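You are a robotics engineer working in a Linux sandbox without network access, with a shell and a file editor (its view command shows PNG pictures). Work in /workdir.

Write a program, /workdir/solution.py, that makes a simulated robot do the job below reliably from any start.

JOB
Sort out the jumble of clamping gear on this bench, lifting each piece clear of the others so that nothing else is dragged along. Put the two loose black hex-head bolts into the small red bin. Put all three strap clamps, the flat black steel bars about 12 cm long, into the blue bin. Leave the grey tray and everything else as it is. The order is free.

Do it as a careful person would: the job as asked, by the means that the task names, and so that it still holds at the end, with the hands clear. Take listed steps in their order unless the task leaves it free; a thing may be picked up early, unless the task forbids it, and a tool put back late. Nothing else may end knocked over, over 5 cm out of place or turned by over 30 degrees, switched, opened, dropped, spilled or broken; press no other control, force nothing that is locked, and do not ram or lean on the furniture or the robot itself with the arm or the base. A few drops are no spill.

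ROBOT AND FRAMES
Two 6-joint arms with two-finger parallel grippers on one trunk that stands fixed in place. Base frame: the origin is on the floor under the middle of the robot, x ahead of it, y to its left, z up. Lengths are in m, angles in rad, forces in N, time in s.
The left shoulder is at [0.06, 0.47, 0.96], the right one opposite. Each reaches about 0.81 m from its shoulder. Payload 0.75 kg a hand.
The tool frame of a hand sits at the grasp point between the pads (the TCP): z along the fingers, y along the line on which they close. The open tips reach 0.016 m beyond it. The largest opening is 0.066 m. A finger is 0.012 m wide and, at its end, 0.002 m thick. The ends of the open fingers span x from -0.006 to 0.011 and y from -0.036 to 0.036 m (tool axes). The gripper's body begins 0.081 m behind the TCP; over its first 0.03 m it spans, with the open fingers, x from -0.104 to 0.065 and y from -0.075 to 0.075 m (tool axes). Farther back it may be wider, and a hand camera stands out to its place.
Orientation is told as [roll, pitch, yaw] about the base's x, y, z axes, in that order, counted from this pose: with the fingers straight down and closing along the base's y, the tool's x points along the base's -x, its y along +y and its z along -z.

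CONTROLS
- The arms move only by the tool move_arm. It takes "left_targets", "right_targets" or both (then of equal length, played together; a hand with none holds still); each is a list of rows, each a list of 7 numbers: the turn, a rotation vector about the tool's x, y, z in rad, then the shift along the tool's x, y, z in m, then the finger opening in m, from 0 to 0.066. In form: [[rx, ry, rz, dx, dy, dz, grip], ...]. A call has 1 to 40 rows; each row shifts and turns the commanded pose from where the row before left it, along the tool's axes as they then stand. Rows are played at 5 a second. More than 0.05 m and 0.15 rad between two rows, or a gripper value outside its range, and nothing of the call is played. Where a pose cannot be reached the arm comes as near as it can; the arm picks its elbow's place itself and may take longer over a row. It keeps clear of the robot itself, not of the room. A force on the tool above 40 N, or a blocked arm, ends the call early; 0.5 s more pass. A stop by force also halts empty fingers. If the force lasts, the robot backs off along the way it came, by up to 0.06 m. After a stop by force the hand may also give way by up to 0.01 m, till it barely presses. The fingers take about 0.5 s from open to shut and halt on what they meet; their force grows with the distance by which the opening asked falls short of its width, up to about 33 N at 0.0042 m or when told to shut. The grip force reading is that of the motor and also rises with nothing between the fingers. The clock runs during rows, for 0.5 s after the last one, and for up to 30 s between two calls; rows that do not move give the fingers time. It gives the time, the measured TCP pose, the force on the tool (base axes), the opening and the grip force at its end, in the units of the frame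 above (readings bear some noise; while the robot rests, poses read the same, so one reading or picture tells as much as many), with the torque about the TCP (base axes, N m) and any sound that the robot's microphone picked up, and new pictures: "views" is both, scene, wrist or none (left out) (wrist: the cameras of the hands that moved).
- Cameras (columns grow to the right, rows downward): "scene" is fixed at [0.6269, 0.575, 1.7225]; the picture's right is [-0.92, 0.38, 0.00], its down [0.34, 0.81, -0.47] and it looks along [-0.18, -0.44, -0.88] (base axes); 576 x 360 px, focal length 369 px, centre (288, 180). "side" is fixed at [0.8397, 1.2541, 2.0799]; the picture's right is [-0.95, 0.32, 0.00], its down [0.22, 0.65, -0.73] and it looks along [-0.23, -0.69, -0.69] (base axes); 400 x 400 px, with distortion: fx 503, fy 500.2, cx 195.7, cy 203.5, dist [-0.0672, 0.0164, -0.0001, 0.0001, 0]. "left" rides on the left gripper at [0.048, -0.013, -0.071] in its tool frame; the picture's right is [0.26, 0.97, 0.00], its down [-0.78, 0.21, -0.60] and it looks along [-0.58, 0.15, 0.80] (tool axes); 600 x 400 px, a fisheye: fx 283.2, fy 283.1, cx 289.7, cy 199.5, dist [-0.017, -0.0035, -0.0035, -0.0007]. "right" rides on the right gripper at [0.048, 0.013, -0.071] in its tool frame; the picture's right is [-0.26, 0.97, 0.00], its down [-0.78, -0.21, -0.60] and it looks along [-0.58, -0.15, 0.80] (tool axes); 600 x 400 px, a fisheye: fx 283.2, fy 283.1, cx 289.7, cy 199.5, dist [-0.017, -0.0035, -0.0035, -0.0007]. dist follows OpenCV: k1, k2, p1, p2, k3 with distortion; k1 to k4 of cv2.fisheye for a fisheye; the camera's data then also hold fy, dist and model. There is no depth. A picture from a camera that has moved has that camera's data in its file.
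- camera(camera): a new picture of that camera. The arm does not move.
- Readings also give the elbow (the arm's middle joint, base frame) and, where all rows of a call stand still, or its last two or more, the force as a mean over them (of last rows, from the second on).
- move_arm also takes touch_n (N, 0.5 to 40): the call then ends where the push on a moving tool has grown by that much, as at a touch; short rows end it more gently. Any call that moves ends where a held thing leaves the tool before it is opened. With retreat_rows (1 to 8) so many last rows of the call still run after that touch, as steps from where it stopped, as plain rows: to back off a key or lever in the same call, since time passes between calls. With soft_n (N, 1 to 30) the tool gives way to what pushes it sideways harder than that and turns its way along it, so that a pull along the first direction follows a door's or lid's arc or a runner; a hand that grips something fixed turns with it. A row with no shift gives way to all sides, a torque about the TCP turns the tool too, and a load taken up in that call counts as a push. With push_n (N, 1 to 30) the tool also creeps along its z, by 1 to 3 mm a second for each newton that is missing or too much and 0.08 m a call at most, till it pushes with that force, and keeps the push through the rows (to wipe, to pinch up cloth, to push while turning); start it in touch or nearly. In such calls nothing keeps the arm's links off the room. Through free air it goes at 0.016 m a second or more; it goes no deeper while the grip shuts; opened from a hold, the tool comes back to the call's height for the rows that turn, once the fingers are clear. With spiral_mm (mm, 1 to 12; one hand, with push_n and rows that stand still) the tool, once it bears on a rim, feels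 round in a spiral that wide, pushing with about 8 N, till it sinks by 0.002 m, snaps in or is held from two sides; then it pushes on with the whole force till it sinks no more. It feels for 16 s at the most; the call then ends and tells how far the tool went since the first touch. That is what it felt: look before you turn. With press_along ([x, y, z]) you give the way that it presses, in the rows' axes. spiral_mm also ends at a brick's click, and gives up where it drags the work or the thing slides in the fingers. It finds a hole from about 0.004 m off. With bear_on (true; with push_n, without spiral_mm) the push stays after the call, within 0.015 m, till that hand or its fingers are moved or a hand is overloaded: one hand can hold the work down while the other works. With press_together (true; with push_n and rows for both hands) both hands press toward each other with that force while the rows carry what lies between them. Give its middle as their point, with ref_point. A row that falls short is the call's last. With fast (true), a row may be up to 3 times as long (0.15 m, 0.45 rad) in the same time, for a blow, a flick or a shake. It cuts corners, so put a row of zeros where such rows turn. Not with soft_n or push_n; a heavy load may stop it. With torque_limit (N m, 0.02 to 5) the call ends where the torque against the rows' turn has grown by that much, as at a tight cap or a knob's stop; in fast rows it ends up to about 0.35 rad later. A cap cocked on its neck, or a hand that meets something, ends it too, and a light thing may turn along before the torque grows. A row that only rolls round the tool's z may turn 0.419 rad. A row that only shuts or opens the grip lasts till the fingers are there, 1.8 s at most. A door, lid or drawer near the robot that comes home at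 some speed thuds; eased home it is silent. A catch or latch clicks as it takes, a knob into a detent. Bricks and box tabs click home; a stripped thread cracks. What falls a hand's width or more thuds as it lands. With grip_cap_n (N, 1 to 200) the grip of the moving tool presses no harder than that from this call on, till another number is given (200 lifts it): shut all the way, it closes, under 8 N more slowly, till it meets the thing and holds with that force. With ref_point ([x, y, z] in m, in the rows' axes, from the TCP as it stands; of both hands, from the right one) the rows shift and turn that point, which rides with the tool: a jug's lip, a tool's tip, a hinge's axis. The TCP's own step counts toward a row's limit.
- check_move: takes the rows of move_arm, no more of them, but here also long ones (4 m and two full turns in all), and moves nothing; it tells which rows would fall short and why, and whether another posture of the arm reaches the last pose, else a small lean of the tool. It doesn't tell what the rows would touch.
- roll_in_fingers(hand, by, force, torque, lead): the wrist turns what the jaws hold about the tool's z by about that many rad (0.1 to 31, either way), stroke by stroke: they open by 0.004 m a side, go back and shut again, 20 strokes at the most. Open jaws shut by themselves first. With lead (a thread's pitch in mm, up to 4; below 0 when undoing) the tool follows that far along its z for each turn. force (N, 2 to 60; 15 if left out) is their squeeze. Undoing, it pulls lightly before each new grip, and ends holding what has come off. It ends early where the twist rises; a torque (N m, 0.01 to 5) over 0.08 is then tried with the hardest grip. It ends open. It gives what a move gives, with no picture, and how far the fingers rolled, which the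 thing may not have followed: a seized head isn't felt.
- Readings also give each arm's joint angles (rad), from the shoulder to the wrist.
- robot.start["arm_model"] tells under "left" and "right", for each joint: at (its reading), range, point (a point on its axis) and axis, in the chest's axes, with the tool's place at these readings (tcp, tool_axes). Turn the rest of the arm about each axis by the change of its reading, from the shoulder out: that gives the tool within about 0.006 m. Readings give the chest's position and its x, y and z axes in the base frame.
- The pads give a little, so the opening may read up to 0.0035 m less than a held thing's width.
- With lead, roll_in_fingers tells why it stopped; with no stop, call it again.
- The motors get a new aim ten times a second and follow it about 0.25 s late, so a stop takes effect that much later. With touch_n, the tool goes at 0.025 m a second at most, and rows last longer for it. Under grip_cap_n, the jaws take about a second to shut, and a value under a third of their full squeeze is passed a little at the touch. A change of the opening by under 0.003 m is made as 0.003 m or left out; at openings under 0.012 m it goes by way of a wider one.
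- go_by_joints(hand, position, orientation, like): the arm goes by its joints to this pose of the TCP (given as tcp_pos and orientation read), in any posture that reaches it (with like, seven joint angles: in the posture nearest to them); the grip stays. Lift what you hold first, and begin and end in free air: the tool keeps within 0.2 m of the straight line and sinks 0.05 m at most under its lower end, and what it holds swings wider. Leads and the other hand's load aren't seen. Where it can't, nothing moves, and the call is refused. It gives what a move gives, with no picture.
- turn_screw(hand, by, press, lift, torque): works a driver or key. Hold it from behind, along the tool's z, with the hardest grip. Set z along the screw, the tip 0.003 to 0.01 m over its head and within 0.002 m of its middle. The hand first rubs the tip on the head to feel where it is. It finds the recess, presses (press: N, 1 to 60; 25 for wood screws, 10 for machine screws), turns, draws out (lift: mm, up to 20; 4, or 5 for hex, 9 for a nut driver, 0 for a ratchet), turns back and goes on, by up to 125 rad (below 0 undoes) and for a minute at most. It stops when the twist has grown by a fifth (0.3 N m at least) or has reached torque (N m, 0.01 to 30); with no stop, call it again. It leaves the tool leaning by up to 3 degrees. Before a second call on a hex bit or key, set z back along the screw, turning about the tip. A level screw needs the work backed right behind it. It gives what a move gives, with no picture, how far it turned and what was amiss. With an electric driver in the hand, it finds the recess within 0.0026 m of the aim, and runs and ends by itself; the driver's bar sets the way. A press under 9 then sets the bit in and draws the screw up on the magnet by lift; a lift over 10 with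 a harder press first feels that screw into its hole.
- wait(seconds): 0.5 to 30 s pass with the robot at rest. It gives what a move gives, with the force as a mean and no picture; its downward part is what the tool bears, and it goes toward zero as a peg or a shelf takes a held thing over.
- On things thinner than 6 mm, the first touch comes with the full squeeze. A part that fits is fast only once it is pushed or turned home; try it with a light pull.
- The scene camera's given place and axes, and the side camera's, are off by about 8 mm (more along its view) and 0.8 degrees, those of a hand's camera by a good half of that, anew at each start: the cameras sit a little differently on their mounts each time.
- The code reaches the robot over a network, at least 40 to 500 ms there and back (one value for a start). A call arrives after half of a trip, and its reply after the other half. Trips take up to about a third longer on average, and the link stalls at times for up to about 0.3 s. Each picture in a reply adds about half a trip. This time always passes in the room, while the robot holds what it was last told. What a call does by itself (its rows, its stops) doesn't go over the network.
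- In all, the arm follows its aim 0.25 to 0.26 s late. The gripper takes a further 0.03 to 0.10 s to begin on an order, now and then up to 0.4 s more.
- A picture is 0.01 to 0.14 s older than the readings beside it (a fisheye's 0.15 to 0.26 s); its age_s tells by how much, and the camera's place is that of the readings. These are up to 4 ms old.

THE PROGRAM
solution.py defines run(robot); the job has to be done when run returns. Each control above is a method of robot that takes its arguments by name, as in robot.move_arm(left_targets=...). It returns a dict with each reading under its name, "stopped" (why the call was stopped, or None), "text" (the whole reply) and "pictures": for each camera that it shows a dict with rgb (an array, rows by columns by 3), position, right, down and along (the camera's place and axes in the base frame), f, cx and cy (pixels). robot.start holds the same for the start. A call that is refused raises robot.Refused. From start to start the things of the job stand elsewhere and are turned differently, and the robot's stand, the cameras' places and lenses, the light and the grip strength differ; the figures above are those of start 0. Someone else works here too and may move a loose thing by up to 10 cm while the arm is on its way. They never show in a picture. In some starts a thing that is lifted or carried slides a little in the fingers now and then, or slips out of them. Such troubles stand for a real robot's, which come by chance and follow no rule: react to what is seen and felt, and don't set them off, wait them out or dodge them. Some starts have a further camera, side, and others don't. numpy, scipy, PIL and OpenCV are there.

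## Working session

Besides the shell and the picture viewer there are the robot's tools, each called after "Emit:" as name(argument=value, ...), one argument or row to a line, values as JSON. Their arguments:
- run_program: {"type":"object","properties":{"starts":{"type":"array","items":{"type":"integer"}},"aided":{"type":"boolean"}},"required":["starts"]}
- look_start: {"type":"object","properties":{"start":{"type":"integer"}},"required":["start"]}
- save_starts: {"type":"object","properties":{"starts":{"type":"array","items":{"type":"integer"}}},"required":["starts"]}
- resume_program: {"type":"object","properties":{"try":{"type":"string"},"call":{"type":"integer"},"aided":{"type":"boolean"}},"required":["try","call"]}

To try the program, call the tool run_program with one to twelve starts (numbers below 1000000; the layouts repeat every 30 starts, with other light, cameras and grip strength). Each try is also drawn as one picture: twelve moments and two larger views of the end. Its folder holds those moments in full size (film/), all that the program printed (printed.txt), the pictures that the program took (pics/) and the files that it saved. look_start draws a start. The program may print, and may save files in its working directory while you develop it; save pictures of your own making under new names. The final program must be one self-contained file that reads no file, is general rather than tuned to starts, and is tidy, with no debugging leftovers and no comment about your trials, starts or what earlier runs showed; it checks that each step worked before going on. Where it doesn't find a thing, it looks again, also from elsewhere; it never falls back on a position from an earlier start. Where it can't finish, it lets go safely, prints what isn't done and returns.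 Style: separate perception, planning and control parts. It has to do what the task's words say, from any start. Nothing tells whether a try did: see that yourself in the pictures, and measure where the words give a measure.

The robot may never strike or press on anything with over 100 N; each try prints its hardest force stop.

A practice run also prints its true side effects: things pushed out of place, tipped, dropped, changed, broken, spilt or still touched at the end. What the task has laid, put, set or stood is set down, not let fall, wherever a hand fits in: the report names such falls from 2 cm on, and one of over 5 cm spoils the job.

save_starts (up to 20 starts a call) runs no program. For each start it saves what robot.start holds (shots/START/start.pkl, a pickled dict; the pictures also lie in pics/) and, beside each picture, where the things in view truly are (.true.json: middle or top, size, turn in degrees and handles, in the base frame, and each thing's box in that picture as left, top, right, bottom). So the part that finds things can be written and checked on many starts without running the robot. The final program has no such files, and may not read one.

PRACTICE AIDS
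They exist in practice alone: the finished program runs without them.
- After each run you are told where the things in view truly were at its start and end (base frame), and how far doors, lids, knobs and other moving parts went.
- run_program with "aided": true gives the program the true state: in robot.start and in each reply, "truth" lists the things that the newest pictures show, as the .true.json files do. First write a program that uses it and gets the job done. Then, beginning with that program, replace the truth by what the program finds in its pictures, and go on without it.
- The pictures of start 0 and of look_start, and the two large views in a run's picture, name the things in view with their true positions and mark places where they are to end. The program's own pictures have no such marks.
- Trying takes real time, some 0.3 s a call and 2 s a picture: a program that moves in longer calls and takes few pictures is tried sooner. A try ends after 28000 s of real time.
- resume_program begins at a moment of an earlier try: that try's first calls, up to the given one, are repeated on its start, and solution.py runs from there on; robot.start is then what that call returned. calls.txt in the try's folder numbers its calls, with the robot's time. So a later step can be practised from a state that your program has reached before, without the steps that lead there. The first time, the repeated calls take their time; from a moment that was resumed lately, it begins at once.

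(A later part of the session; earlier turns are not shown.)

```bash
cd /workdir; cat src/35_search.py src/40_estimate.py src/50_scene.py
```

```text
# --------------------------------------------------------------------------------------
# Perception: searching pictures for a shape
# --------------------------------------------------------------------------------------

WORK_AREA = make_pose((0.53, 0.0, BENCH_TOP))
WORK_HALF = (0.33, 0.55)


def tint_map(view, tint, pixels_per_metre):
    """For each pixel, from 0 to 1, how well its colour suits a shape."""
    tints = view.tints
    vivid = np.maximum(tints["blue"], tints["red"])
    if tint == "steel":
        window = np.ones((int(0.07 * pixels_per_metre) | 1,) * 2, np.uint8)
        return cv2.morphologyEx(tints[tint], cv2.MORPH_TOPHAT, window) * np.clip(6 - 10 * vivid, 0, 2.5)
    if tint == "light":
        return 0.6 + (tints[tint] - np.median(tints[tint][view.lens_area])) / 0.4 - 5 * (vivid - 0.15).clip(0)
    if tint == "grey":
        window = (int(0.25 * pixels_per_metre) | 1,) * 2
        coolness = np.where(vivid < 0.25, tints["cool"], np.median(tints["cool"]))
        measure = 0.3 + (coolness - cv2.blur(coolness, window)) / 0.06
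    else:
        measure = (tints[tint] - 0.3) / 0.28
    return np.clip(measure, 0, 1)


def resting_poses(shape, spots, slant):
    """Every way in which a shape can rest at the spots, in turns that move its ends by a step."""
    yaws = np.arange(*shape.yaw_range, shape.step / shape.radius)
    places = make_pose(spots[:, None] * (1, 1, 0) + BENCH_TOP * UP, about(2, yaws))
    lies = make_pose(axes=about(1, slant)) @ shape.lies
    lies[:, 2, 3] += lowest(shape.lies, shape.corners) - lowest(lies, shape.corners)
    poses = (places[:, :, None] @ lies).reshape(-1, 4, 4)
    ends = carry(poses, shape.ends)
    return poses[(np.abs(ends[..., :2] - WORK_AREA[:2, 3]) < np.add(WORK_HALF, 0.2)).all((1, 2))]


def spots_around(pose, half, step):
    xs, ys = (np.linspace(-h, h, int(2 * h / step) + 2) for h in half)
    return carry(pose, np.dstack([*np.meshgrid(xs, ys), np.zeros((len(ys), len(xs)))]).reshape(-1, 3))


def overlaps(shape, pose, thing):
    """Whether a shape would reach into a thing. Only a piece can lie inside a container."""
    pose = inverse(thing.pose) @ pose
    if shape.rank == PIECE:
        inner = np.linspace(0, shape.corners - 0.004 * np.sign(shape.corners), 25).reshape(-1, 3)
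        return thing.shape.distance(carry(pose, inner), 0.001).min() < 0
    return (shape.rank == thing.shape.rank
            and thing.shape.envelope.distance(carry(pose, shape.points)).min() < -0.015)


class Search:
    """Finds the pose at which a shape agrees best with some views, among known things."""

    def __init__(self, views, shape, near, others):
        self.shape, self.others = shape, others
        self.views = [view.without([t for t in others if t.shape.rank <= shape.rank]) for view in views]
        self.scales = [view.focal[0] / np.linalg.norm(view.pose[:3, 3] - near) for view in views]
        self.tints = [tint_map(view, shape.tint, scale) for view, scale in zip(views, self.scales)]
        self.random = np.random.default_rng(0)
        self.order = self.random.permutation(len(shape.points))

    def colour_scores(self, poses):
        points, total, count = carry(poses, self.shape.core), 0.4, 1.0
        for view, tint in zip(self.views, self.tints):
            cells = view.cells(view.pixels(carry(inverse(view.pose), points.reshape(-1, 3))))
            shown = view.clear[cells].reshape(len(poses), -1)
            total += np.clip(tint[cells].reshape(shown.shape), 0, shown).sum(1)
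            count += shown.sum(1)
        return total / count

    def outline_scores(self, poses, tolerance, samples=130):
        """How near edges lie to the outlines, and how well the colour falls off across them."""
        shape, chosen = self.shape, self.order[:samples]
        points, sums = shape.points[chosen], np.zeros((4, 2 * len(poses)))
        for view, tint, scale in zip(self.views, self.tints, self.scales):
            eyes = np.einsum("ni,nij->nj", view.pose[:3, 3] - poses[:, :3, 3], poses[:, :3, :3])
            first, second = (eyes @ face[chosen].T > (face[chosen] * points).sum(1) for face in shape.faces)
            kept = (first != second) | (first & shape.sharp[chosen])
            kept &= np.abs(unit(eyes) @ shape.tangents[chosen].T) < END_ON
            to_camera = inverse(view.pose) @ poses
            tangents = shape.tangents[chosen] @ to_camera[:, :3, :3].swapaxes(1, 2)
            pixels, normals = view.lines(carry(to_camera, points)[kept], tangents[kept])
            gaps, shown = view.edge_gaps(pixels, normals)
            width, sides = max(tolerance * scale, 1.2), ((first * 1.0 - second) * shape.polarity[chosen])[kept]
            outward, blurred = normals * sides[:, None] * (width + 1.5), cv2.blur(tint, (int(width),) * 2)
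            fall = np.clip(blurred[view.cells(pixels - outward)] - blurred[view.cells(pixels + outward)], -0.5, 1)
            counts = np.where(shown, 1.0, 0.2)
            groups = (2 * np.arange(len(poses))[:, None] + shape.lengthwise[chosen])[kept]
            sums += [np.bincount(groups, values, 2 * len(poses)) for values in
                     (shown * np.exp(-0.5 * (gaps / width) ** 2), shown * fall, counts, counts * sides ** 2)]
        return (sums[:2] / (sums[2:] + 2)).reshape(2, -1, 2).mean(2)

    def distinct(self, poses, scores, count):
        """The best poses, leaving out those that are much like a better one."""
        order = np.argsort(-scores)[:2500]
        marks, kept = carry(poses[order], np.array([self.shape.low, self.shape.high])), []
        while len(order) and len(kept) < count:
            kept.append(order[0])
            apart = np.abs(marks - marks[0]).max((1, 2)) > 1.2 * self.shape.step
            order, marks = order[apart], marks[apart]
        return poses[kept]

    def rough_scores(self, poses, tolerance, samples):
        return np.concatenate([self.outline_scores(part, tolerance, samples).sum(0) * (0.4 + self.colour_scores(part))
                               for part in np.array_split(poses, len(poses) // 3000 + 1)])

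    def narrow_down(self, poses, count, tilting):
        """From poses that lie a step apart to a few that fit closely."""
        colours, step = self.colour_scores(poses), self.shape.step
        poses = poses[np.argsort(-colours)[:(colours > 0.5).sum() + 1]]
        if len(poses) > 8000:
            poses = poses[np.argsort(self.rough_scores(poses, 0.6 * step, 45))[-5000:]]
        angle = 0.8 / self.shape.radius
        scatter = np.array([1, 1, 1, angle, angle, angle] if tilting else [1, 1, 0, 0, 0, angle])
        for share, parents in ((0.6, 10 * count), (0.35, 4 * count), (0.2, 2 * count), (0.13, count), (0.1, count)):
            best = self.distinct(poses, self.rough_scores(poses, share * step, int(110 / share)), parents)
            twists = self.random.normal(size=(len(best), 35, 6)) * scatter * 0.7 * share * step
            poses = np.concatenate([best, nudged(best[:, None], twists).reshape(-1, 4, 4)])
        return best

    def judge(self, pose):
        """How well the views bear a pose out, and the largest share of the shape that one shows."""
        outlines = [Outline(view, self.shape, pose, self.others).match(1.5) for view in self.views]
        edges, contrast = self.outline_scores(pose[None], 0.001 + self.shape.play)[:, 0]
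        score = 0.5 * support(outlines, 0.3) + 0.25 * edges + 0.25 * contrast
        score *= min(0.4 + self.colour_scores(pose[None])[0], 1)
        return score, max(outline.share_in_view for outline in outlines)

    def candidates(self, spots, tilting=False, slant=0.0):
        """Scores and poses at which the shape may rest near the spots, best first."""
        shape, found = self.shape, []
        spread = (spread_of if tilting else level_spread)(0.004, 0.06)
        reaches = (4, 2.5, 1.5) if all(view.fisheye for view in self.views) else (2.5, 2, 1.5)
        for pose in self.narrow_down(resting_poses(shape, spots, slant), 8, tilting):
            pose = fit_pose(self.views, shape, pose, spread, self.others, reaches)
            score, share = self.judge(pose)
            if share > 0.35 and not any(overlaps(shape, pose, other) for other in self.others):
                found.append((score, pose))
        return sorted(found, key=lambda candidate: -candidate[0])


def find_in_fingers(view, shape, pose, down):
    """Where a held piece has slid or swung to. All is given in the tool's frame."""
    down, sideways = unit(down * (1, 0, 1)), (0, 1, 0)

    def unlikeliness(poses):
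        ways = carry(poses, shape.ends) - carry(pose, shape.ends)
        return 4 * np.linalg.norm(ways, axis=-1).mean(-1) + 20 * (-ways.mean(-2) @ down).clip(0)

    moves = np.array(list(itertools.product(
        np.linspace(0, 0.018, 10), np.linspace(-0.006, 0.006, 5), (-0.001, 0, 0.001),
        np.linspace(-0.5, 0.5, 17))))
    pivots = GRIP_POINT + moves[:, :3] @ [down, np.cross(down, sideways), sideways]
    poses = make_pose(pivots, about(1, moves[:, 3])) @ make_pose(-GRIP_POINT) @ pose
    scores = Search([view], shape, pose[:3, 3], []).outline_scores(poses, 0.001, 260)[0]
    guesses = [pose, *poses[np.argsort(unlikeliness(poses) - scores)[:40:5]]]
    spread = (0.003, 0.001, 0.003, 0.02, 0.04, 0.02)
    fits = [fit_pose([view], shape, guess, spread, reaches=(4, 2, 1.5)) for guess in guesses]
    return max(fits, key=lambda fit: support([Outline(view, shape, fit).match(1.5)], 0.3) - unlikeliness(fit))
# --------------------------------------------------------------------------------------
# Perception: one joint estimate of where cameras and things are
# --------------------------------------------------------------------------------------

def spread_of(shift, angle):
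    return np.array([shift] * 3 + [angle] * 3)


def level_spread(shift, angle):
    """The doubt of a thing that rests on a level face."""
    return np.array([shift, shift, 1e-4, 1e-3, 1e-3, angle])


class Thing:
    def __init__(self, name, shape=None, pose=None):
        self.name, self.shape, self.pose = name, shape, pose
        self.last_seen, self.contents = None, {}


class Estimate:
    """A Kalman filter over the poses of things and cameras, fed with edges."""

    def __init__(self, things):
        self.slots = {thing: slice(6 * i, 6 * i + 6) for i, thing in enumerate(things)}
        self.covariance = np.zeros((6 * len(things),) * 2)

    def place(self, thing, pose, spread):
        """Sets a thing's pose anew and forgets what was known of it."""
        self.covariance[self.slots[thing]] = self.covariance[:, self.slots[thing]] = 0
        thing.pose = pose
        self.loosen(thing, spread)

    def loosen(self, thing, spread):
        self.covariance[self.slots[thing], self.slots[thing]] += np.diag(np.square(spread))

    def doubt(self, thing):
        return self.covariance[self.slots[thing], self.slots[thing]]

    def saved(self):
        return self.covariance.copy(), {thing: thing.pose for thing in self.slots}

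    def restore(self, saved):
        self.covariance = saved[0].copy()
        for thing, pose in saved[1].items():
            thing.pose = pose

    def aim(self, camera, outlines):
        """Searches a camera's doubt for the pose that explains most edges."""
        view = camera.view
        points = np.vstack([o.points for o in outlines])
        tangents = np.vstack([o.tangents for o in outlines])
        random = np.random.default_rng(0)
        chosen = random.permutation(len(points))[:160]
        root = np.linalg.cholesky(self.doubt(camera))
        draws = np.vstack([np.zeros(6), 1.2 * random.normal(size=(2500, 6))])
        for tolerance, scatter in ((5.0, 0.45), (3.5, 0.22), (2.5, 0.1), (2.0, 0.0)):
            poses = nudged(camera.pose, draws @ root.T)
            to_camera = inverse(poses @ camera.mount)
            turned = tangents[chosen] @ to_camera[:, :3, :3].swapaxes(1, 2)
            gaps, shown = view.edge_gaps(*view.lines(carry(to_camera, points[chosen]), turned))
            scores = np.where(shown, np.exp(-0.5 * (gaps / tolerance) ** 2), 0.3).mean(1)
            order = np.argsort(0.002 * (draws ** 2).sum(1) - scores)[:25]
            parents = draws[order]
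            draws = np.vstack([parents, parents.repeat(30, 0) + scatter * random.normal(size=(750, 6))])
        return poses[order[0]]

    def absorb(self, camera, first_guess, things, blockers):
        """Fits the camera and the things together to one picture."""
        before = {thing: thing.pose for thing in self.slots if thing.pose is not None}
        view, size = camera.view, len(self.covariance)
        change = np.zeros(size)
        change[self.slots[camera]] = twist_between(camera.pose, first_guess)
        camera.pose = first_guess
        for reach in (4, 3, 2, 1.5, 1.5) if view.fisheye else (2.5, 1.5, 1.2, 1.2):
            view.pose = camera.pose @ camera.mount
            firmness, pull = np.zeros((size, size)), np.zeros(size)
            for thing in things:
                outline = outline_of(view, thing, blockers).match(reach)
                rows = np.zeros((len(outline.points), size))
                rows[:, self.slots[thing]] = outline.equations(thing.pose[:3, 3])
                rows[:, self.slots[camera]] = -outline.equations(camera.pose[:3, 3])
                weighted = rows.T * outline.weights / 3
                firmness += weighted @ rows
                pull += weighted @ (outline.offsets / outline.scale)
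            covariance = np.linalg.solve(np.eye(size) + self.covariance @ firmness, self.covariance)
            change = covariance @ (pull + firmness @ change)
            for thing, pose in before.items():
                thing.pose = nudged(pose, change[self.slots[thing]])
        self.covariance = (covariance + covariance.T) / 2
        view.pose = camera.pose @ camera.mount


def outline_of(view, thing, blockers):
    return Outline(view, thing.shape, thing.pose, [b for b in blockers if b is not thing])


def find_mount(view, nominal, opening):
    """Where a hand's camera truly sits on the tool, from where it shows the fingers."""
    fingers = finger_shape(opening)
    view.pose = nominal
    outline = Outline(view, fingers, np.eye(4))
    steps = np.linspace(-0.016, 0.016, 19)
    shifts, to_camera = box(steps, steps, steps), inverse(nominal)
    points = carry(to_camera, outline.points[::3] + shifts[:, None])
    gaps, shown = view.edge_gaps(*view.lines(points, outline.tangents[::3] @ to_camera[:3, :3].T))
    scores = (np.exp(-0.5 * (gaps / 3.5) ** 2) * shown).mean(1) - 200 * (shifts ** 2).sum(1)
    fits = [fit_pose([view], fingers, make_pose(shifts[i]), spread_of(0.004, 0.006))
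            for i in np.argsort(-scores)[:5]]
    pose = max(fits, key=lambda fit: Outline(view, fingers, fit).match(1.5).hits().sum())
    return inverse(pose) @ nominal
# --------------------------------------------------------------------------------------
# Perception: the scene, kept up to date picture by picture
# --------------------------------------------------------------------------------------

FOUND_SPREADS = {OVERHEAD: level_spread(0.03, 0.05), CONTAINER: level_spread(0.03, 0.1),
                 PIECE: level_spread(0.003, 0.05)}
SLANTS = (0.0, 0.2, -0.2, 0.45, -0.45)  # of a piece that has one end on something


def levelled(pose):
    return make_pose((*pose[:2, 3], BENCH_TOP), about(2, np.arctan2(pose[1, 0], pose[0, 0])))


def settled(shape, pose):
    """The pose in which a piece comes to rest when it is let go just above the floor."""
    lie = max(shape.lies, key=lambda lie: lie[2, :3] @ pose[2, :3])
    return levelled(pose @ inverse(lie)) @ lie


def facing(pose, other):
    """A container's pose, turned half round if that brings it nearer to another."""
    return pose @ make_pose(axes=about(2, np.pi * (pose[:3, 0] @ other[:3, 0] < 0)))


def spots_in(container, step):
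    return spots_around(container.pose, container.shape.half - 0.012, step)


def lies_in(thing, container):
    if thing.pose is None or container.pose is None or container.shape.rank != CONTAINER:
        return False
    place = (inverse(container.pose) @ thing.pose)[:3, 3]
    return bool((np.abs(place) < (*container.shape.half - WALL, container.shape.height + 0.005)).all())


class Camera(Thing):
    """A fixed camera with its newest view."""

    def __init__(self, name, picture):
        self.view, self.mount, self.spread = View(picture), np.eye(4), spread_of(0.008, 0.014)
        super().__init__(name, pose=self.view.pose)

    def take(self, picture):
        self.view = View(picture)
        self.view.pose = self.pose @ self.mount


class HandCamera(Camera):
    """A camera that rides on a tool. Its pose is the true pose of that tool."""

    def __init__(self, side, picture, reading, width):
        super().__init__(side, picture)
        self.mount = find_mount(self.view, inverse(reading) @ self.view.pose, width)
        self.pose, self.reading, self.spread = reading, reading, spread_of(0.006, 0.05)
        self.view.pose = reading @ self.mount
        self.hide(finger_shape(width), np.eye(4))

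    @property
    def offset(self):
        """The twist from the tool's reading to its true pose."""
        return twist_between(self.reading, self.pose)

    def hide(self, shape, pose):
        self.view.clear = self.view.clear & ~self.view.cover(shape.solids, inverse(self.mount) @ pose, 4)

    def advance(self, picture, reading, width, load):
        """Takes a new view, and tells how much doubt the way to it has added."""
        shift, angle = gap_between(self.reading, reading)
        travel = min(shift + 0.1 * angle, 0.3)
        self.pose, self.reading = nudged(reading, self.offset), reading
        self.view = View(picture)
        self.hide(finger_shape(width), np.eye(4))
        if load:
            self.view.pose = self.mount
            load.pose = find_in_fingers(self.view, load.shape, load.pose, -self.pose[2, :3])
            self.hide(load.shape, load.pose)
        self.view.pose = self.pose @ self.mount
        return spread_of(0.001 + 0.01 * travel, 0.005 + 0.06 * travel)


class Scene:
    """What is on the bench. A thing whose place is not known has no pose."""

    def __init__(self, cameras):
        self.beam, self.tray = Thing("tapping arm", BEAM), Thing("tray", TRAY)
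        self.blue_bin, self.red_bin = Thing("blue bin", BLUE_BIN), Thing("red bin", RED_BIN)
        self.clamps = [Thing("strap clamp", CLAMP) for _ in range(3)]
        self.bolts = [Thing("bolt", BOLT) for _ in range(2)]
        self.containers = [self.tray, self.blue_bin, self.red_bin]
        self.fixtures, self.pieces = [self.beam] + self.containers, self.clamps + self.bolts
        self.cameras, self.recent = cameras, []
        self.estimate = Estimate(cameras + self.fixtures + self.pieces)
        for camera in cameras:
            self.estimate.loosen(camera, camera.spread)

    def known(self, but=None):
        return [t for t in self.fixtures + self.pieces if t.pose is not None and t is not but]

    def obstacles(self, but=None):
        """What is known, the second beam, and the pieces that were last seen in a bin."""
        unseen = [Thing(piece.name, piece.shape, piece.last_seen)
                  for piece in self.pieces if piece.pose is None]
        unseen = [t for t in unseen if lies_in(t, self.blue_bin) or lies_in(t, self.red_bin)]
        if self.beam.pose is not None:
            unseen.append(Thing(self.beam.name, BEAM, self.beam.pose @ SECOND_BEAM))
        return self.known(but) + unseen

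    def lose(self, thing):
        """Notes that a thing is gone from its place, with all that lay in it."""
        thing.contents = {piece: inverse(thing.pose) @ piece.pose
                          for piece in self.pieces if lies_in(piece, thing)}
        for lost in [thing, *thing.contents]:
            lost.last_seen, lost.pose = lost.pose, None
        self.recent = []

    def place(self, thing, pose):
        """Notes where a thing has been found, with all that lay in it."""
        pose = facing(pose, thing.last_seen) if thing.contents else pose
        self.estimate.place(thing, pose, FOUND_SPREADS[thing.shape.rank])
        for piece, inside in thing.contents.items():
            self.place(piece, pose @ inside)

    def stir(self, place):
        """Allows for the things around a place having been nudged by a hand."""
        self.recent = []
        for thing in self.known(self.beam):
            if np.linalg.norm(thing.pose[:3, 3] - place) < 0.17:
                self.estimate.loosen(thing, level_spread(0.002, 0.002 / thing.shape.radius))

    def register(self, camera, things):
        """Sets a camera and some things right by the camera's newest view."""
        camera.view.pose = camera.pose @ camera.mount
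        outlines = {thing: outline_of(camera.view, thing, self.known()) for thing in things}
        if sum(len(outline.points) for outline in outlines.values()) >= 20:
            guess = self.estimate.aim(camera, outlines.values())
            shown = [thing for thing in things if len(outlines[thing].points)]
            self.estimate.absorb(camera, guess, shown, self.known())

    def register_afresh(self, saved, things):
        """Sets all cameras right, beginning from the estimate before the things were found."""
        poses = {thing: thing.pose for thing in things if thing.pose is not None}
        self.estimate.restore(saved)
        for thing, pose in poses.items():
            self.place(thing, pose)
        for camera in self.cameras:
            self.register(camera, self.known())
        for camera in self.cameras:
            camera.view.pose = camera.pose @ camera.mount

    def find_fixtures(self):
        """Looks for the missing large things in the newest views of all cameras."""
        saved, self.recent = self.estimate.saved(), [camera.view for camera in self.cameras]
        missing = [thing for thing in self.fixtures if thing.pose is None]
        for thing in missing:
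            if thing in self.containers:
                thing.pose = self.vote(thing.shape)
                self.register_afresh(saved, missing)
        for thing in [thing for thing in missing if thing.pose is None] + missing:
            centre, half = (WORK_AREA, WORK_HALF) if thing.pose is None else (thing.pose, (0.1, 0.1))
            search = Search(self.recent, thing.shape, centre[:3, 3], self.known(thing))
            found = search.candidates(spots_around(centre, half, thing.shape.step))
            found.append((0.38 if thing.pose is None else search.judge(thing.pose)[0], thing.pose))
            thing.pose = max(found, key=lambda candidate: candidate[0])[1]
        self.register_afresh(saved, missing)
        self.recent = []

    def vote(self, shape):
        """The pose on which views agree best, although their cameras are not yet set right."""
        spots = spots_around(WORK_AREA, WORK_HALF, shape.step)
        loose = [self.estimate.doubt(camera)[3, 3] > 0.02 ** 2 for camera in self.cameras]
        lists = [Search([camera.view], shape, WORK_AREA[:3, 3], self.known()).candidates(spots, tilting)
                 for camera, tilting in zip(self.cameras, loose)]

        def alike(a, b):
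            twist = twist_between(a, b)
            return np.linalg.norm(twist[:3]) < 0.06 and (twist[5] + 0.25) % np.pi < 0.5

        def votes(pose):
            return sum(max((score ** 4 for score, other in found if alike(pose, other)), default=0)
                       for found in lists)

        tallies = [(votes(pose) + score ** 4 * (0.1 if tilting else 0.5), pose)
                   for tilting, found in zip(loose, lists) for score, pose in found]
        tally, pose = max(tallies, key=lambda entry: entry[0], default=(0, None))
        return levelled(pose) if tally ** 0.25 > 0.55 else None

    def see(self, camera):
        """Takes in the newest view of a hand's camera, and follows what has been moved."""
        saved = self.estimate.saved()
        self.register(camera, self.known())
        doubted = [thing for thing in self.known(self.beam) if self.support(thing, camera.view) < 0.55]
        if doubted:
            self.estimate.restore(saved)
            doubted += [piece for piece in self.pieces for thing in doubted if lies_in(piece, thing)]
            self.register(camera, [thing for thing in self.known() if thing not in doubted])
            for thing in self.known():
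                if thing in doubted and thing.pose is not None:
                    self.trace(thing, camera)
        self.recent = self.recent[-4:] + [camera.view]

    def support(self, thing, view):
        """How well a view bears a thing out; fully, if it shows too little of it to tell."""
        outline = outline_of(view, thing, self.known())
        distance = np.linalg.norm(view.pose[:3, 3] - thing.pose[:3, 3])
        least_share, most_distance = (0.45, 0.25) if thing in self.pieces else (0.25, 0.45)
        if outline.share_in_view < least_share or distance > most_distance:
            return 1.0
        return support([outline.match(1.5)], 0.65)

    def trace(self, thing, camera):
        """Looks for a thing around the place where a view fails to show it."""
        view, shape = camera.view, thing.shape
        if self.support(thing, view) < 0.55:
            search = Search([view], shape, thing.pose[:3, 3], self.known(thing))
            spots = spots_around(levelled(thing.pose), (0.12, 0.12), shape.step)
            for container in self.containers:
                if shape.rank == PIECE and lies_in(thing, container):
                    spots = spots_in(container, shape.step)
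            score, pose = max(search.candidates(spots, shape.rank == CONTAINER), default=(0, None),
                              key=lambda found: found[0] + 0.08 * within(found[1], thing.pose, 0.02, 0.3))
            moved = score > max(search.judge(thing.pose)[0] + 0.1, 0.55)
            if moved or self.support(thing, view) < 0.38:
                self.lose(thing)
            if moved and (shape.rank == PIECE or score > 0.7):
                self.place(thing, pose if shape.rank == PIECE else levelled(pose))
        if thing.pose is not None:
            self.register(camera, [thing])

    def areas_around(self, lead):
        """Spots where a piece may lie, area by area from a place on, and whether each has walls."""
        lead = np.r_[lead[:2], BENCH_TOP]
        areas = [(spots_in(thing, BOLT.step), True) for thing in self.containers if thing.pose is not None]
        for centre in lead + box((0, -0.2, 0.2), (0, -0.2, 0.2), [0]):
            if (np.abs(centre - WORK_AREA[:3, 3])[:2] < WORK_HALF).all():
                areas.append((spots_around(make_pose(centre), (0.11, 0.11), BOLT.step), False))
        return sorted(areas, key=lambda area: np.linalg.norm(area[0] - lead, axis=1).min() - 0.015 * area[1])

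    def find_pieces(self, camera, spots, least, tilting):
        """Looks for the missing pieces in the recent views, taking the clearest first."""
        for slant in SLANTS if tilting else SLANTS[:1]:
            while missing := {piece.shape: piece for piece in self.pieces if piece.pose is None}:
                found = [(0, None, None)]
                for shape, piece in missing.items():
                    search = Search(self.recent[::-1], shape, spots.mean(0), self.known())
                    found += [(*entry, piece) for entry in search.candidates(spots, tilting, slant)]
                score, pose, piece = max(found, key=lambda entry: entry[0])
                if score < least:
                    break
                self.place(piece, pose)
                self.trace(piece, camera)
```

```bash
cd /workdir; cat src/60_arm.py src/70_control.py src/80_worker.py
```

```text
# --------------------------------------------------------------------------------------
# Planning: what an arm reaches
# --------------------------------------------------------------------------------------

SWIVEL, UPPER, ELBOW = range(3)
STRETCHED = 0.8  # elbow bend under which the joints' friction reads as a large force
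EASY_ELBOW = 0.55  # a load is carried with that much bend, where the hand can make up for it
FOREARM_POINTS = box((-0.02, 0.02), (-0.033, 0.033), np.linspace(0.06, 0.26, 9))


class ArmModel:
    """Joints in order: swivel, upper arm, elbow, forearm roll, wrist bend, tool roll.

    Upper arm and elbow lower the tool as they grow. offset is the twist that leads from
    the tool's pose by the joints to its true pose.
    """

    def __init__(self, start, side):
        model = start["arm_model"][side]
        shoulder, elbow, wrist = np.array(model["point"])[[1, 3, 5]]
        self.shoulder, self.offset = shoulder + start["chest position"], np.zeros(6)
        self.upper, self.fore, self.hand = (
            np.linalg.norm(v) for v in (elbow - shoulder, wrist - elbow, model["tcp"] - wrist))
        ahead = np.cross(model["axis"][1], UP)
        crank = np.arctan2((elbow - shoulder) @ ahead, (elbow - shoulder) @ UP) - model["at"][1]
        self.limits = np.delete(np.array(model["range"]), 2, axis=0)
        self.limits[UPPER] = 0.2, self.limits[UPPER, 1] + crank  # chucks hang behind the shoulders
        self.limits[ELBOW] = 0.27, self.limits[ELBOW, 1] - crank  # a straight elbow locks
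        self.limits[4, 0] = 0.2  # a straight wrist would make both rolls swing

    def joints(self, poses):
        """The joint angles for tool poses, with the elbow up. Out of reach, it is straight."""
        poses = nudged(poses, -self.offset)
        wrist = poses[..., :3, 3] - self.hand * poses[..., :3, 2] - self.shoulder
        cosine = ((wrist ** 2).sum(-1) - self.upper ** 2 - self.fore ** 2) / (2 * self.upper * self.fore)
        elbow = np.arccos(np.clip(cosine, -1, 1))
        upper = (np.arctan2(np.hypot(wrist[..., 0], wrist[..., 1]), wrist[..., 2])
                 - np.arctan2(self.fore * np.sin(elbow), self.upper + self.fore * np.cos(elbow)))
        return self.with_wrist(np.arctan2(wrist[..., 1], wrist[..., 0]), upper, elbow, poses[..., :3, :3])

    @staticmethod
    def with_wrist(swivel, upper, elbow, axes):
        r = about(1, -upper - elbow) @ about(2, -swivel) @ axes
        return np.stack([swivel, upper, elbow, np.arctan2(r[..., 1, 2], r[..., 0, 2]),
                         np.arccos(np.clip(r[..., 2, 2], -1, 1)),
                         np.arctan2(r[..., 2, 1], -r[..., 2, 0])], -1)

    @staticmethod
    def tool_axes(joints):
        swivel, upper, elbow, roll, bend, twist = np.moveaxis(joints, -1, 0)
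        return (about(2, swivel) @ about(1, upper + elbow)
                @ about(2, roll) @ about(1, bend) @ about(2, twist))

    def wrist_place(self, swivel, upper, elbow):
        """Where the wrist is, seen from the shoulder."""
        links = self.upper * about(1, upper) + self.fore * about(1, upper + elbow)
        return (about(2, swivel) @ links)[..., 2]

    def tool_pose(self, joints):
        axes = self.tool_axes(joints)
        wrist = self.shoulder + self.wrist_place(*np.moveaxis(joints, -1, 0)[:3])
        return nudged(make_pose(wrist + self.hand * axes[..., 2], axes), self.offset)

    def swept(self, joints, points):
        """Where points of the tool's frame and the forearm's sides are in some postures."""
        swivel, upper, elbow = np.moveaxis(joints, -1, 0)[:3]
        forearm = make_pose(self.shoulder + self.upper * (about(2, swivel) @ about(1, upper))[..., 2],
                            about(2, swivel) @ about(1, upper + elbow))
        return np.concatenate([carry(self.tool_pose(joints), points), carry(forearm, FOREARM_POINTS)], -2)

    def leeway(self, joints):
        """The angle that is left to the nearest end of a joint's range."""
        return np.minimum(joints - self.limits[:, 0], self.limits[:, 1] - joints).min(-1)

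    def strain(self, joints):
        """A cost for postures near the ends of the arm's reach; infinite beyond them."""
        leeway = self.leeway(joints)
        stretch = np.maximum((STRETCHED + 0.05, 0.5) - joints[..., ELBOW, None], 0) ** 2 @ (3, 70)
        return np.where(leeway > 0, np.maximum(1 - leeway / 0.2, 0) ** 2 + stretch, np.inf)

    def hand_in_plane(self, joints):
        """From the wrist to the tool in the arm's plane, as a complex number: up, and outward."""
        axes = about(2, -joints[..., SWIVEL]) @ self.tool_axes(joints)
        return self.hand * (axes[..., 2, 2] + 1j * axes[..., 0, 2])

    def leaning(self, joints, upper, elbow, lean):
        swivel = joints[..., SWIVEL]
        axes = about(2, swivel) @ about(1, lean) @ about(2, -swivel) @ self.tool_axes(joints)
        return self.with_wrist(swivel, upper, elbow, axes)

    def with_upper_arm(self, joints, least):
        """The same tool position with the upper arm's angle kept above least; the hand leans for it."""
        upper, elbow, hand = joints[..., UPPER], joints[..., ELBOW], self.hand_in_plane(joints)
        held = np.maximum(upper, least)
        span = (self.upper * (np.exp(1j * upper) - np.exp(1j * held))
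                + self.fore * np.exp(1j * (upper + elbow)) + hand)
        cosine = (self.fore ** 2 + abs(span) ** 2 - abs(hand) ** 2) / (2 * self.fore * abs(span))
        slope = np.angle(span) % (2 * np.pi) - np.arccos(np.clip(cosine, -1, 1))
        lean = np.angle((span - self.fore * np.exp(1j * slope)) / hand)
        return np.where((held > upper)[..., None], self.leaning(joints, held, slope - held, lean), joints)

    def with_elbow(self, joints, least):
        """The same tool position with the elbow's bend kept above least; the hand swings aside."""
        swivel, upper, elbow = np.moveaxis(joints, -1, 0)[:3]
        bent, axes = np.maximum(elbow, least), self.tool_axes(joints)
        tool = self.wrist_place(swivel, upper, elbow) + self.hand * axes[..., 2]
        x, y, z = np.moveaxis(tool, -1, 0)
        reach, _, height = np.moveaxis(self.wrist_place(0.0, upper, bent), -1, 0)
        cosine = ((reach ** 2 + x ** 2 + y ** 2 + (z - height) ** 2 - self.hand ** 2)
                  / (2 * reach * np.hypot(x, y)))
        bearing = np.arctan2(y, x)
        swivel = bearing + np.copysign(np.arccos(cosine.clip(-1, 1)), swivel - bearing)
        swing = np.cross(axes[..., 2], unit(tool - self.wrist_place(swivel, upper, bent)))
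        swing = unit(swing) * np.arcsin(np.linalg.norm(swing, axis=-1, keepdims=True).clip(0, 1))
        return self.with_wrist(swivel, upper, bent, turn(swing) @ axes)

    def raised(self, joints, heights):
        """The tool lifted by the elbow. Where that would come too straight, the hand leans out."""
        upper, elbow, hand = joints[..., UPPER], joints[..., ELBOW], self.hand_in_plane(joints)
        wanted = np.cos(upper + elbow) + heights / self.fore
        slope = np.maximum(np.arccos(np.clip(wanted, -1, 1)), upper + np.minimum(elbow, EASY_ELBOW))
        rest = (wanted - np.cos(slope)) * self.fore
        lean = np.arccos(np.clip((hand.real + rest) / abs(hand), -1, 1)) - np.angle(hand) % (2 * np.pi)
        return self.leaning(joints, upper, slope - upper, lean * (rest > 1e-6))

    def stepped(self, path):
        """A path on which a stretched arm moves its upper arm and elbow in turn, rising first.

        Moved against each other there, their friction would add up to a stop on force.
        """
        steps = np.diff(path, axis=0)
        opposed = ((steps[:, UPPER] * steps[:, ELBOW] < -1e-6)
                   & (np.minimum(path[1:, ELBOW], path[:-1, ELBOW]) < STRETCHED))
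        parts, first = [path[:1]], 0
        while first < len(steps):
            last = first + 1
            while (opposed[first] and last < len(steps) and opposed[last]
                   and abs(path[last + 1, ELBOW] - path[first, ELBOW]) < 0.17):
                last += 1
            if opposed[first]:
                middle = (path[first] + path[last]) / 2
                top = np.minimum(path[first], path[last])
                parts.append([self.with_wrist(middle[SWIVEL], top[UPPER], top[ELBOW], self.tool_axes(middle))])
            parts.append(path[last:last + 1])
            first = last
        return np.concatenate(parts)
# --------------------------------------------------------------------------------------
# Control
# --------------------------------------------------------------------------------------

BRISK, GENTLE = 0.03, 0.007  # the tool's way in one row
JOINT_PACE = np.array([0.045, 0.035, 0.06, 0.1, 0.1, 0.12])
JOINT_STIFFNESS = np.array([np.inf, 265.0, 227.0, 78.0, 37.0, 10.0])
JOINT_FRICTION = np.array([0.0025, 0.01, 0.008, 0.004, 0.005, 0.004])  # as the lag that it causes
FOLLOW_RATE = 0.6  # the share of the way to its aim that a joint covers in one row
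CLAMP_WEIGHT = 6.4
MOST_ROWS = 40
MOST_RESUMPTIONS = 3


class Setback(Exception):
    """A step did not work."""


class ForceStop(Setback):
    """A move was ended by the force on the tool."""


class Hand:
    """Moves one soft arm along paths of joint angles, aiming ahead by what it will lag."""

    def __init__(self, robot, side):
        self.robot, self.side = robot, side
        self.arm, self.motors = ArmModel(robot.start, side), ArmModel(robot.start, side)
        self.opening, self.load = FULL_OPENING, None
        self.take_readings(robot.start)
        self.aim_at_reading()

    @property
    def pose(self):
        return nudged(self.reading, self.arm.offset)

    @property
    def is_empty(self):
        return self.width < 0.008

    def take_readings(self, reply):
        axes = Rotation.from_euler("xyz", reply[self.side + "_orientation"]).as_matrix()
        self.reading = make_pose(reply[self.side + "_tcp_pos"], axes @ FINGERS_DOWN)
        self.joints = self.motors.joints(self.reading)
        self.width = reply[self.side + "_gripper_width"]

    def aim_at_reading(self):
        self.aim, self.heading, self.bias = self.joints, np.zeros(6), np.zeros(6)

    def picture(self):
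        return self.robot.camera(camera=self.side)["pictures"][self.side]

    def lag(self, joints):
        """How far the joints come to rest from their aim, by the way in which each last moved."""
        poses = self.motors.tool_pose(joints + np.vstack([np.zeros(6), 1e-3 * np.eye(6)]))
        falling, rising = -JOINT_FRICTION, JOINT_FRICTION.copy()
        palm = carry(poses[0], -0.1 * UP[None])[0]
        rising[UPPER] = 0.06 * np.linalg.norm((palm - self.motors.shoulder)[:2])
        lag = (falling * (1 + self.heading) + rising * (1 - self.heading)) / 2 + self.bias
        if self.load and self.load.shape.heavy:
            levers = (poses[1:, 2, 3] - poses[0, 2, 3]) / 1e-3
            lag -= 0.6 * CLAMP_WEIGHT * levers / JOINT_STIFFNESS
        return lag

    def paced(self, path, pace):
        """The postures to pass, one a row."""
        path = dense([self.joints, *path])
        ways = np.linalg.norm(np.diff(self.motors.tool_pose(path)[:, :3, 3], axis=0), axis=1)
        spans = np.maximum((np.abs(np.diff(path, axis=0)) / JOINT_PACE).max(1), ways / pace)
        times = np.r_[0, np.cumsum(spans)]
        ticks = np.linspace(0, times[-1], int(times[-1]) + 2)
        return self.arm.stepped(np.stack([np.interp(ticks, times, angles) for angles in path.T], 1))

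    def follow(self, path, pace=BRISK, may_touch=False):
        """Moves along the path and tells by how much the tool misses its end.

        Friction alone can stop a stretched arm by force; it then goes on from where it has got to.
        """
        for resumptions_left in range(MOST_RESUMPTIONS, -1, -1):
            postures = self.paced(path, pace)
            try:
                self.play(self.rows_along(postures))
                break
            except ForceStop:
                if not resumptions_left or self.joints[ELBOW] > STRETCHED:
                    raise
                passed = np.linalg.norm((postures[:-1] - self.joints) / JOINT_PACE, axis=1).argmin()
                path = postures[passed + 1:]
        if not may_touch:
            gain = 0.5 * min(self.joints[ELBOW] / STRETCHED, 1) ** 2
            errors = np.clip(self.joints - postures[-1], -0.02, 0.02)
            self.bias = np.clip(self.bias + gain * errors, -0.05, 0.05)
        return self.reading[:3, 3] - self.motors.tool_pose(postures[-1])[:3, 3]

    def rows_along(self, postures):
        trailing, rows = self.joints, []
        for before, joints in zip(postures, [*postures[1:], postures[-1]]):
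            motion, step = FOLLOW_RATE * (joints - trailing), np.abs(joints - before)
            trailing = trailing + motion
            self.heading = np.clip(self.heading + motion / 8e-4, -1, 1)
            for resting, moving in ((UPPER, ELBOW), (ELBOW, UPPER)):
                if joints[ELBOW] < STRETCHED + 0.1 and step[resting] < 0.03 * step[moving] > 3e-4:
                    self.heading[resting] = 0.3 * self.heading[moving]
                    trailing[resting] = joints[resting]
            aim = joints - self.lag(joints)
            aim[ELBOW] = max(aim[ELBOW], 0.22)
            rows += self.rows_to(aim)
        return rows

    def rows_to(self, aim):
        shift, angle = gap_between(*self.motors.tool_pose(np.array([self.aim, aim])))
        count = int(max(shift / 0.04, angle / 0.14)) + 1
        poses, self.aim = self.motors.tool_pose(np.linspace(self.aim, aim, count + 1)), aim
        return [np.r_[turn_vector(step[:3, :3]), step[:3, 3]] for step in inverse(poses[:-1]) @ poses[1:]]

    def grip(self, opening):
        self.opening = min(opening, FULL_OPENING)
        self.play(np.zeros((3, 6)))

    def play(self, rows):
        for first in range(0, len(rows), MOST_ROWS):
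            targets = [[*map(float, row), float(self.opening)] for row in rows[first:first + MOST_ROWS]]
            reply = self.robot.move_arm(**{self.side + "_targets": targets})
            self.take_readings(reply)
            trouble = reply["stopped"] or ("out of reach" in reply["text"] and "out of reach")
            if trouble:
                self.aim_at_reading()
            if self.load and self.is_empty:
                raise Setback(f"the {self.load.piece.name} slipped out")
            if trouble:
                raise (ForceStop if "force" in trouble else Setback)(trouble)
# --------------------------------------------------------------------------------------
# The steps of one arm
# --------------------------------------------------------------------------------------

class Worker:
    """One arm with its camera. A step that does not work raises a Setback.

    way_out holds the postures by which the hand came down among the things, lowest first.
    """

    def __init__(self, hand, camera, scene):
        self.hand, self.arm, self.camera, self.scene = hand, hand.arm, camera, scene
        self.parked, self.way_out = False, []

    def take_picture(self):
        hand, camera = self.hand, self.camera
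        doubt = camera.advance(hand.picture(), hand.reading, hand.width, hand.load)
        self.scene.estimate.loosen(camera, doubt)

    def look(self):
        self.take_picture()
        self.scene.see(self.camera)
        self.arm.offset = self.camera.offset

    def watch(self, thing, expected):
        self.look()
        if thing.pose is None or not within(thing.pose, expected, 0.008, 0.12):
            raise Setback(f"the {thing.name} is not where it was seen before")

    def travel(self, joints):
        cost, route = plan_route(self.arm, self.hand.joints, joints, FULL_OPENING, self.scene.obstacles(), detours=200)
        if cost > HOPELESS:
            raise Setback("the hand's way is not free")
        self.parked, self.way_out, self.hand.opening = False, [], FULL_OPENING
        self.hand.follow(route)

    def face(self, spots, earlier):
        """Brings the camera to see the spots from a new place, and tells whether there is one."""
        joints = plan_look(self.arm, self.hand.joints, self.camera, spots, self.scene.obstacles(), earlier)
        if joints is not None:
            earlier.append((self.arm.tool_pose(joints) @ self.camera.mount)[:3, 3])
            self.travel(joints)
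        return joints is not None

    def park(self):
        if not self.parked:
            self.travel(plan_park(self.arm, self.scene.obstacles()))
            self.parked = True

    def least_upper(self):
        return least_upper_for(self.hand.load.shape, self.hand.joints) if self.hand.load else -np.inf

    def rise(self, heights, pose, may_touch=False):
        """Moves through heights above a pose, and tells by how much it misses the last."""
        return self.hand.follow(plumb_path(self.arm, pose, heights, self.least_upper()), GENTLE, may_touch)

    def take(self, piece, grasp):
        hand, planned_for = self.hand, piece.pose
        self.travel(over(self.arm, piece.pose @ grasp.pose, grasp.opening)[-1])
        self.watch(piece, planned_for)
        pose, hand.opening = piece.pose @ grasp.pose, grasp.opening
        self.way_out = over(self.arm, pose, grasp.opening)
        hover = top_of(piece) + 0.015 - lowest(pose, hand_points(grasp.opening))
        self.rise([hover], pose)
        self.watch(piece, planned_for)
        miss = self.rise(np.linspace(hover - 0.008, 0, 3), piece.pose @ grasp.pose, may_touch=True)
        if miss[2] > (grasp.depth if grasp.ease_out else 0.007):
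            raise Setback(f"the fingers did not get down beside the {piece.name}")
        hand.grip(0.0)
        self.scene.lose(piece)
        if abs(hand.width - grasp.width) > 0.003:
            raise Setback(f"the fingers did not shut on the {piece.name} alone")
        piece.last_seen = None
        hand.load = Load(piece, shifted(grasp.load.pose, -miss @ hand.pose[:3, :3] * (1, 0, 1)), grasp.load.lie)
        self.scene.stir(hand.pose[:3, 3])

    def lift(self):
        self.hand.follow(plan_lift(self.arm, self.hand.pose, self.hand.load, self.scene.obstacles()), GENTLE)

    def feel_down(self, pose):
        """Lowers the load through a pose until it rests, and tells how far above that pose it does.

        The higher it is, the more the tool has to lag for that to count as resting.
        """
        load = self.hand.load
        clearance = lowest(pose @ load.pose, load.shape.corners) - BENCH_TOP - FLOOR
        for height in np.arange(0.003, -0.03 - clearance, -0.004):
            lag = self.rise([height], pose, may_touch=True)[2]
            if lag > 0.0045 + 0.2 * max(clearance + height - 0.003, 0):
                break
        self.rise([0.0], self.hand.pose, may_touch=True)
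        return self.hand.pose[2, 3] - pose[2, 3]

    def let_go(self):
        hand, load = self.hand, self.hand.load
        self.scene.stir(hand.pose[:3, 3])
        self.scene.place(load.piece, settled(load.shape, hand.pose @ load.pose))
        hand.load = None
        self.get_clear()

    def ease_out(self, distance):
        """Sets the load down a little farther from the wall beside it."""
        hand = self.hand
        pose = shifted(hand.pose, distance * unit(hand.pose[:3, 1] * (1, 1, 0)))
        self.rise([0.008], hand.pose)
        self.rise([0.008], pose)
        self.way_out = over(self.arm, pose, hand.width)[:-2]
        self.feel_down(pose)
        self.let_go()

    def approach(self, target, to_follow):
        """Carries the load over a container, looking on the way, and gives the way down into it."""
        hand, arm = self.hand, self.arm
        for _ in range(7):
            self.look()
            if target.pose is None:
                raise Setback(f"the {target.name} is not where it was seen before")
            plan = plan_carry(arm, hand.joints, hand.load, hand.width, target, self.scene.obstacles(), to_follow)
            if plan is None:
                break
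            _, route, way = plan
            if within(hand.pose, arm.tool_pose(way[0]), 0.015, 0.15):
                return way
            self.way_out = []
            hand.follow(up_to_rim(arm, route, hand.load, target))
        raise Setback(f"there is no way into the {target.name}")

    def deliver(self, target, to_follow):
        hand, way = self.hand, self.approach(target, to_follow)
        self.way_out = way[::-1]
        if hand.follow(way[:-1], GENTLE)[2] > 0.02 or self.feel_down(self.arm.tool_pose(way[-1])) > 0.025:
            raise Setback(f"the way down into the {target.name} is blocked")
        self.let_go()
        hand.grip(FULL_OPENING)
        self.look()

    def put_down_here(self):
        self.way_out = [self.hand.joints]
        self.feel_down(self.hand.pose)
        self.let_go()

    def get_clear(self):
        """Takes the hand back up from among the things, with nothing in it but its load."""
        hand, arm = self.hand, self.arm
        if hand.load and hand.is_empty:
            hand.load.piece.last_seen, hand.load = hand.pose @ hand.load.pose, None
        if not hand.load and hand.opening == 0:
            hand.grip(hand.width + RELEASE_PLAY)
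        higher = [joints for joints in self.way_out if arm.tool_pose(joints)[2, 3] > hand.pose[2, 3] + 0.008]
        if higher:
            path = arm.with_upper_arm(np.array(higher), self.least_upper())
            hand.follow([hand.joints, *path[arm.leeway(path) > -0.02]], 2 * GENTLE)
        self.way_out = []
```

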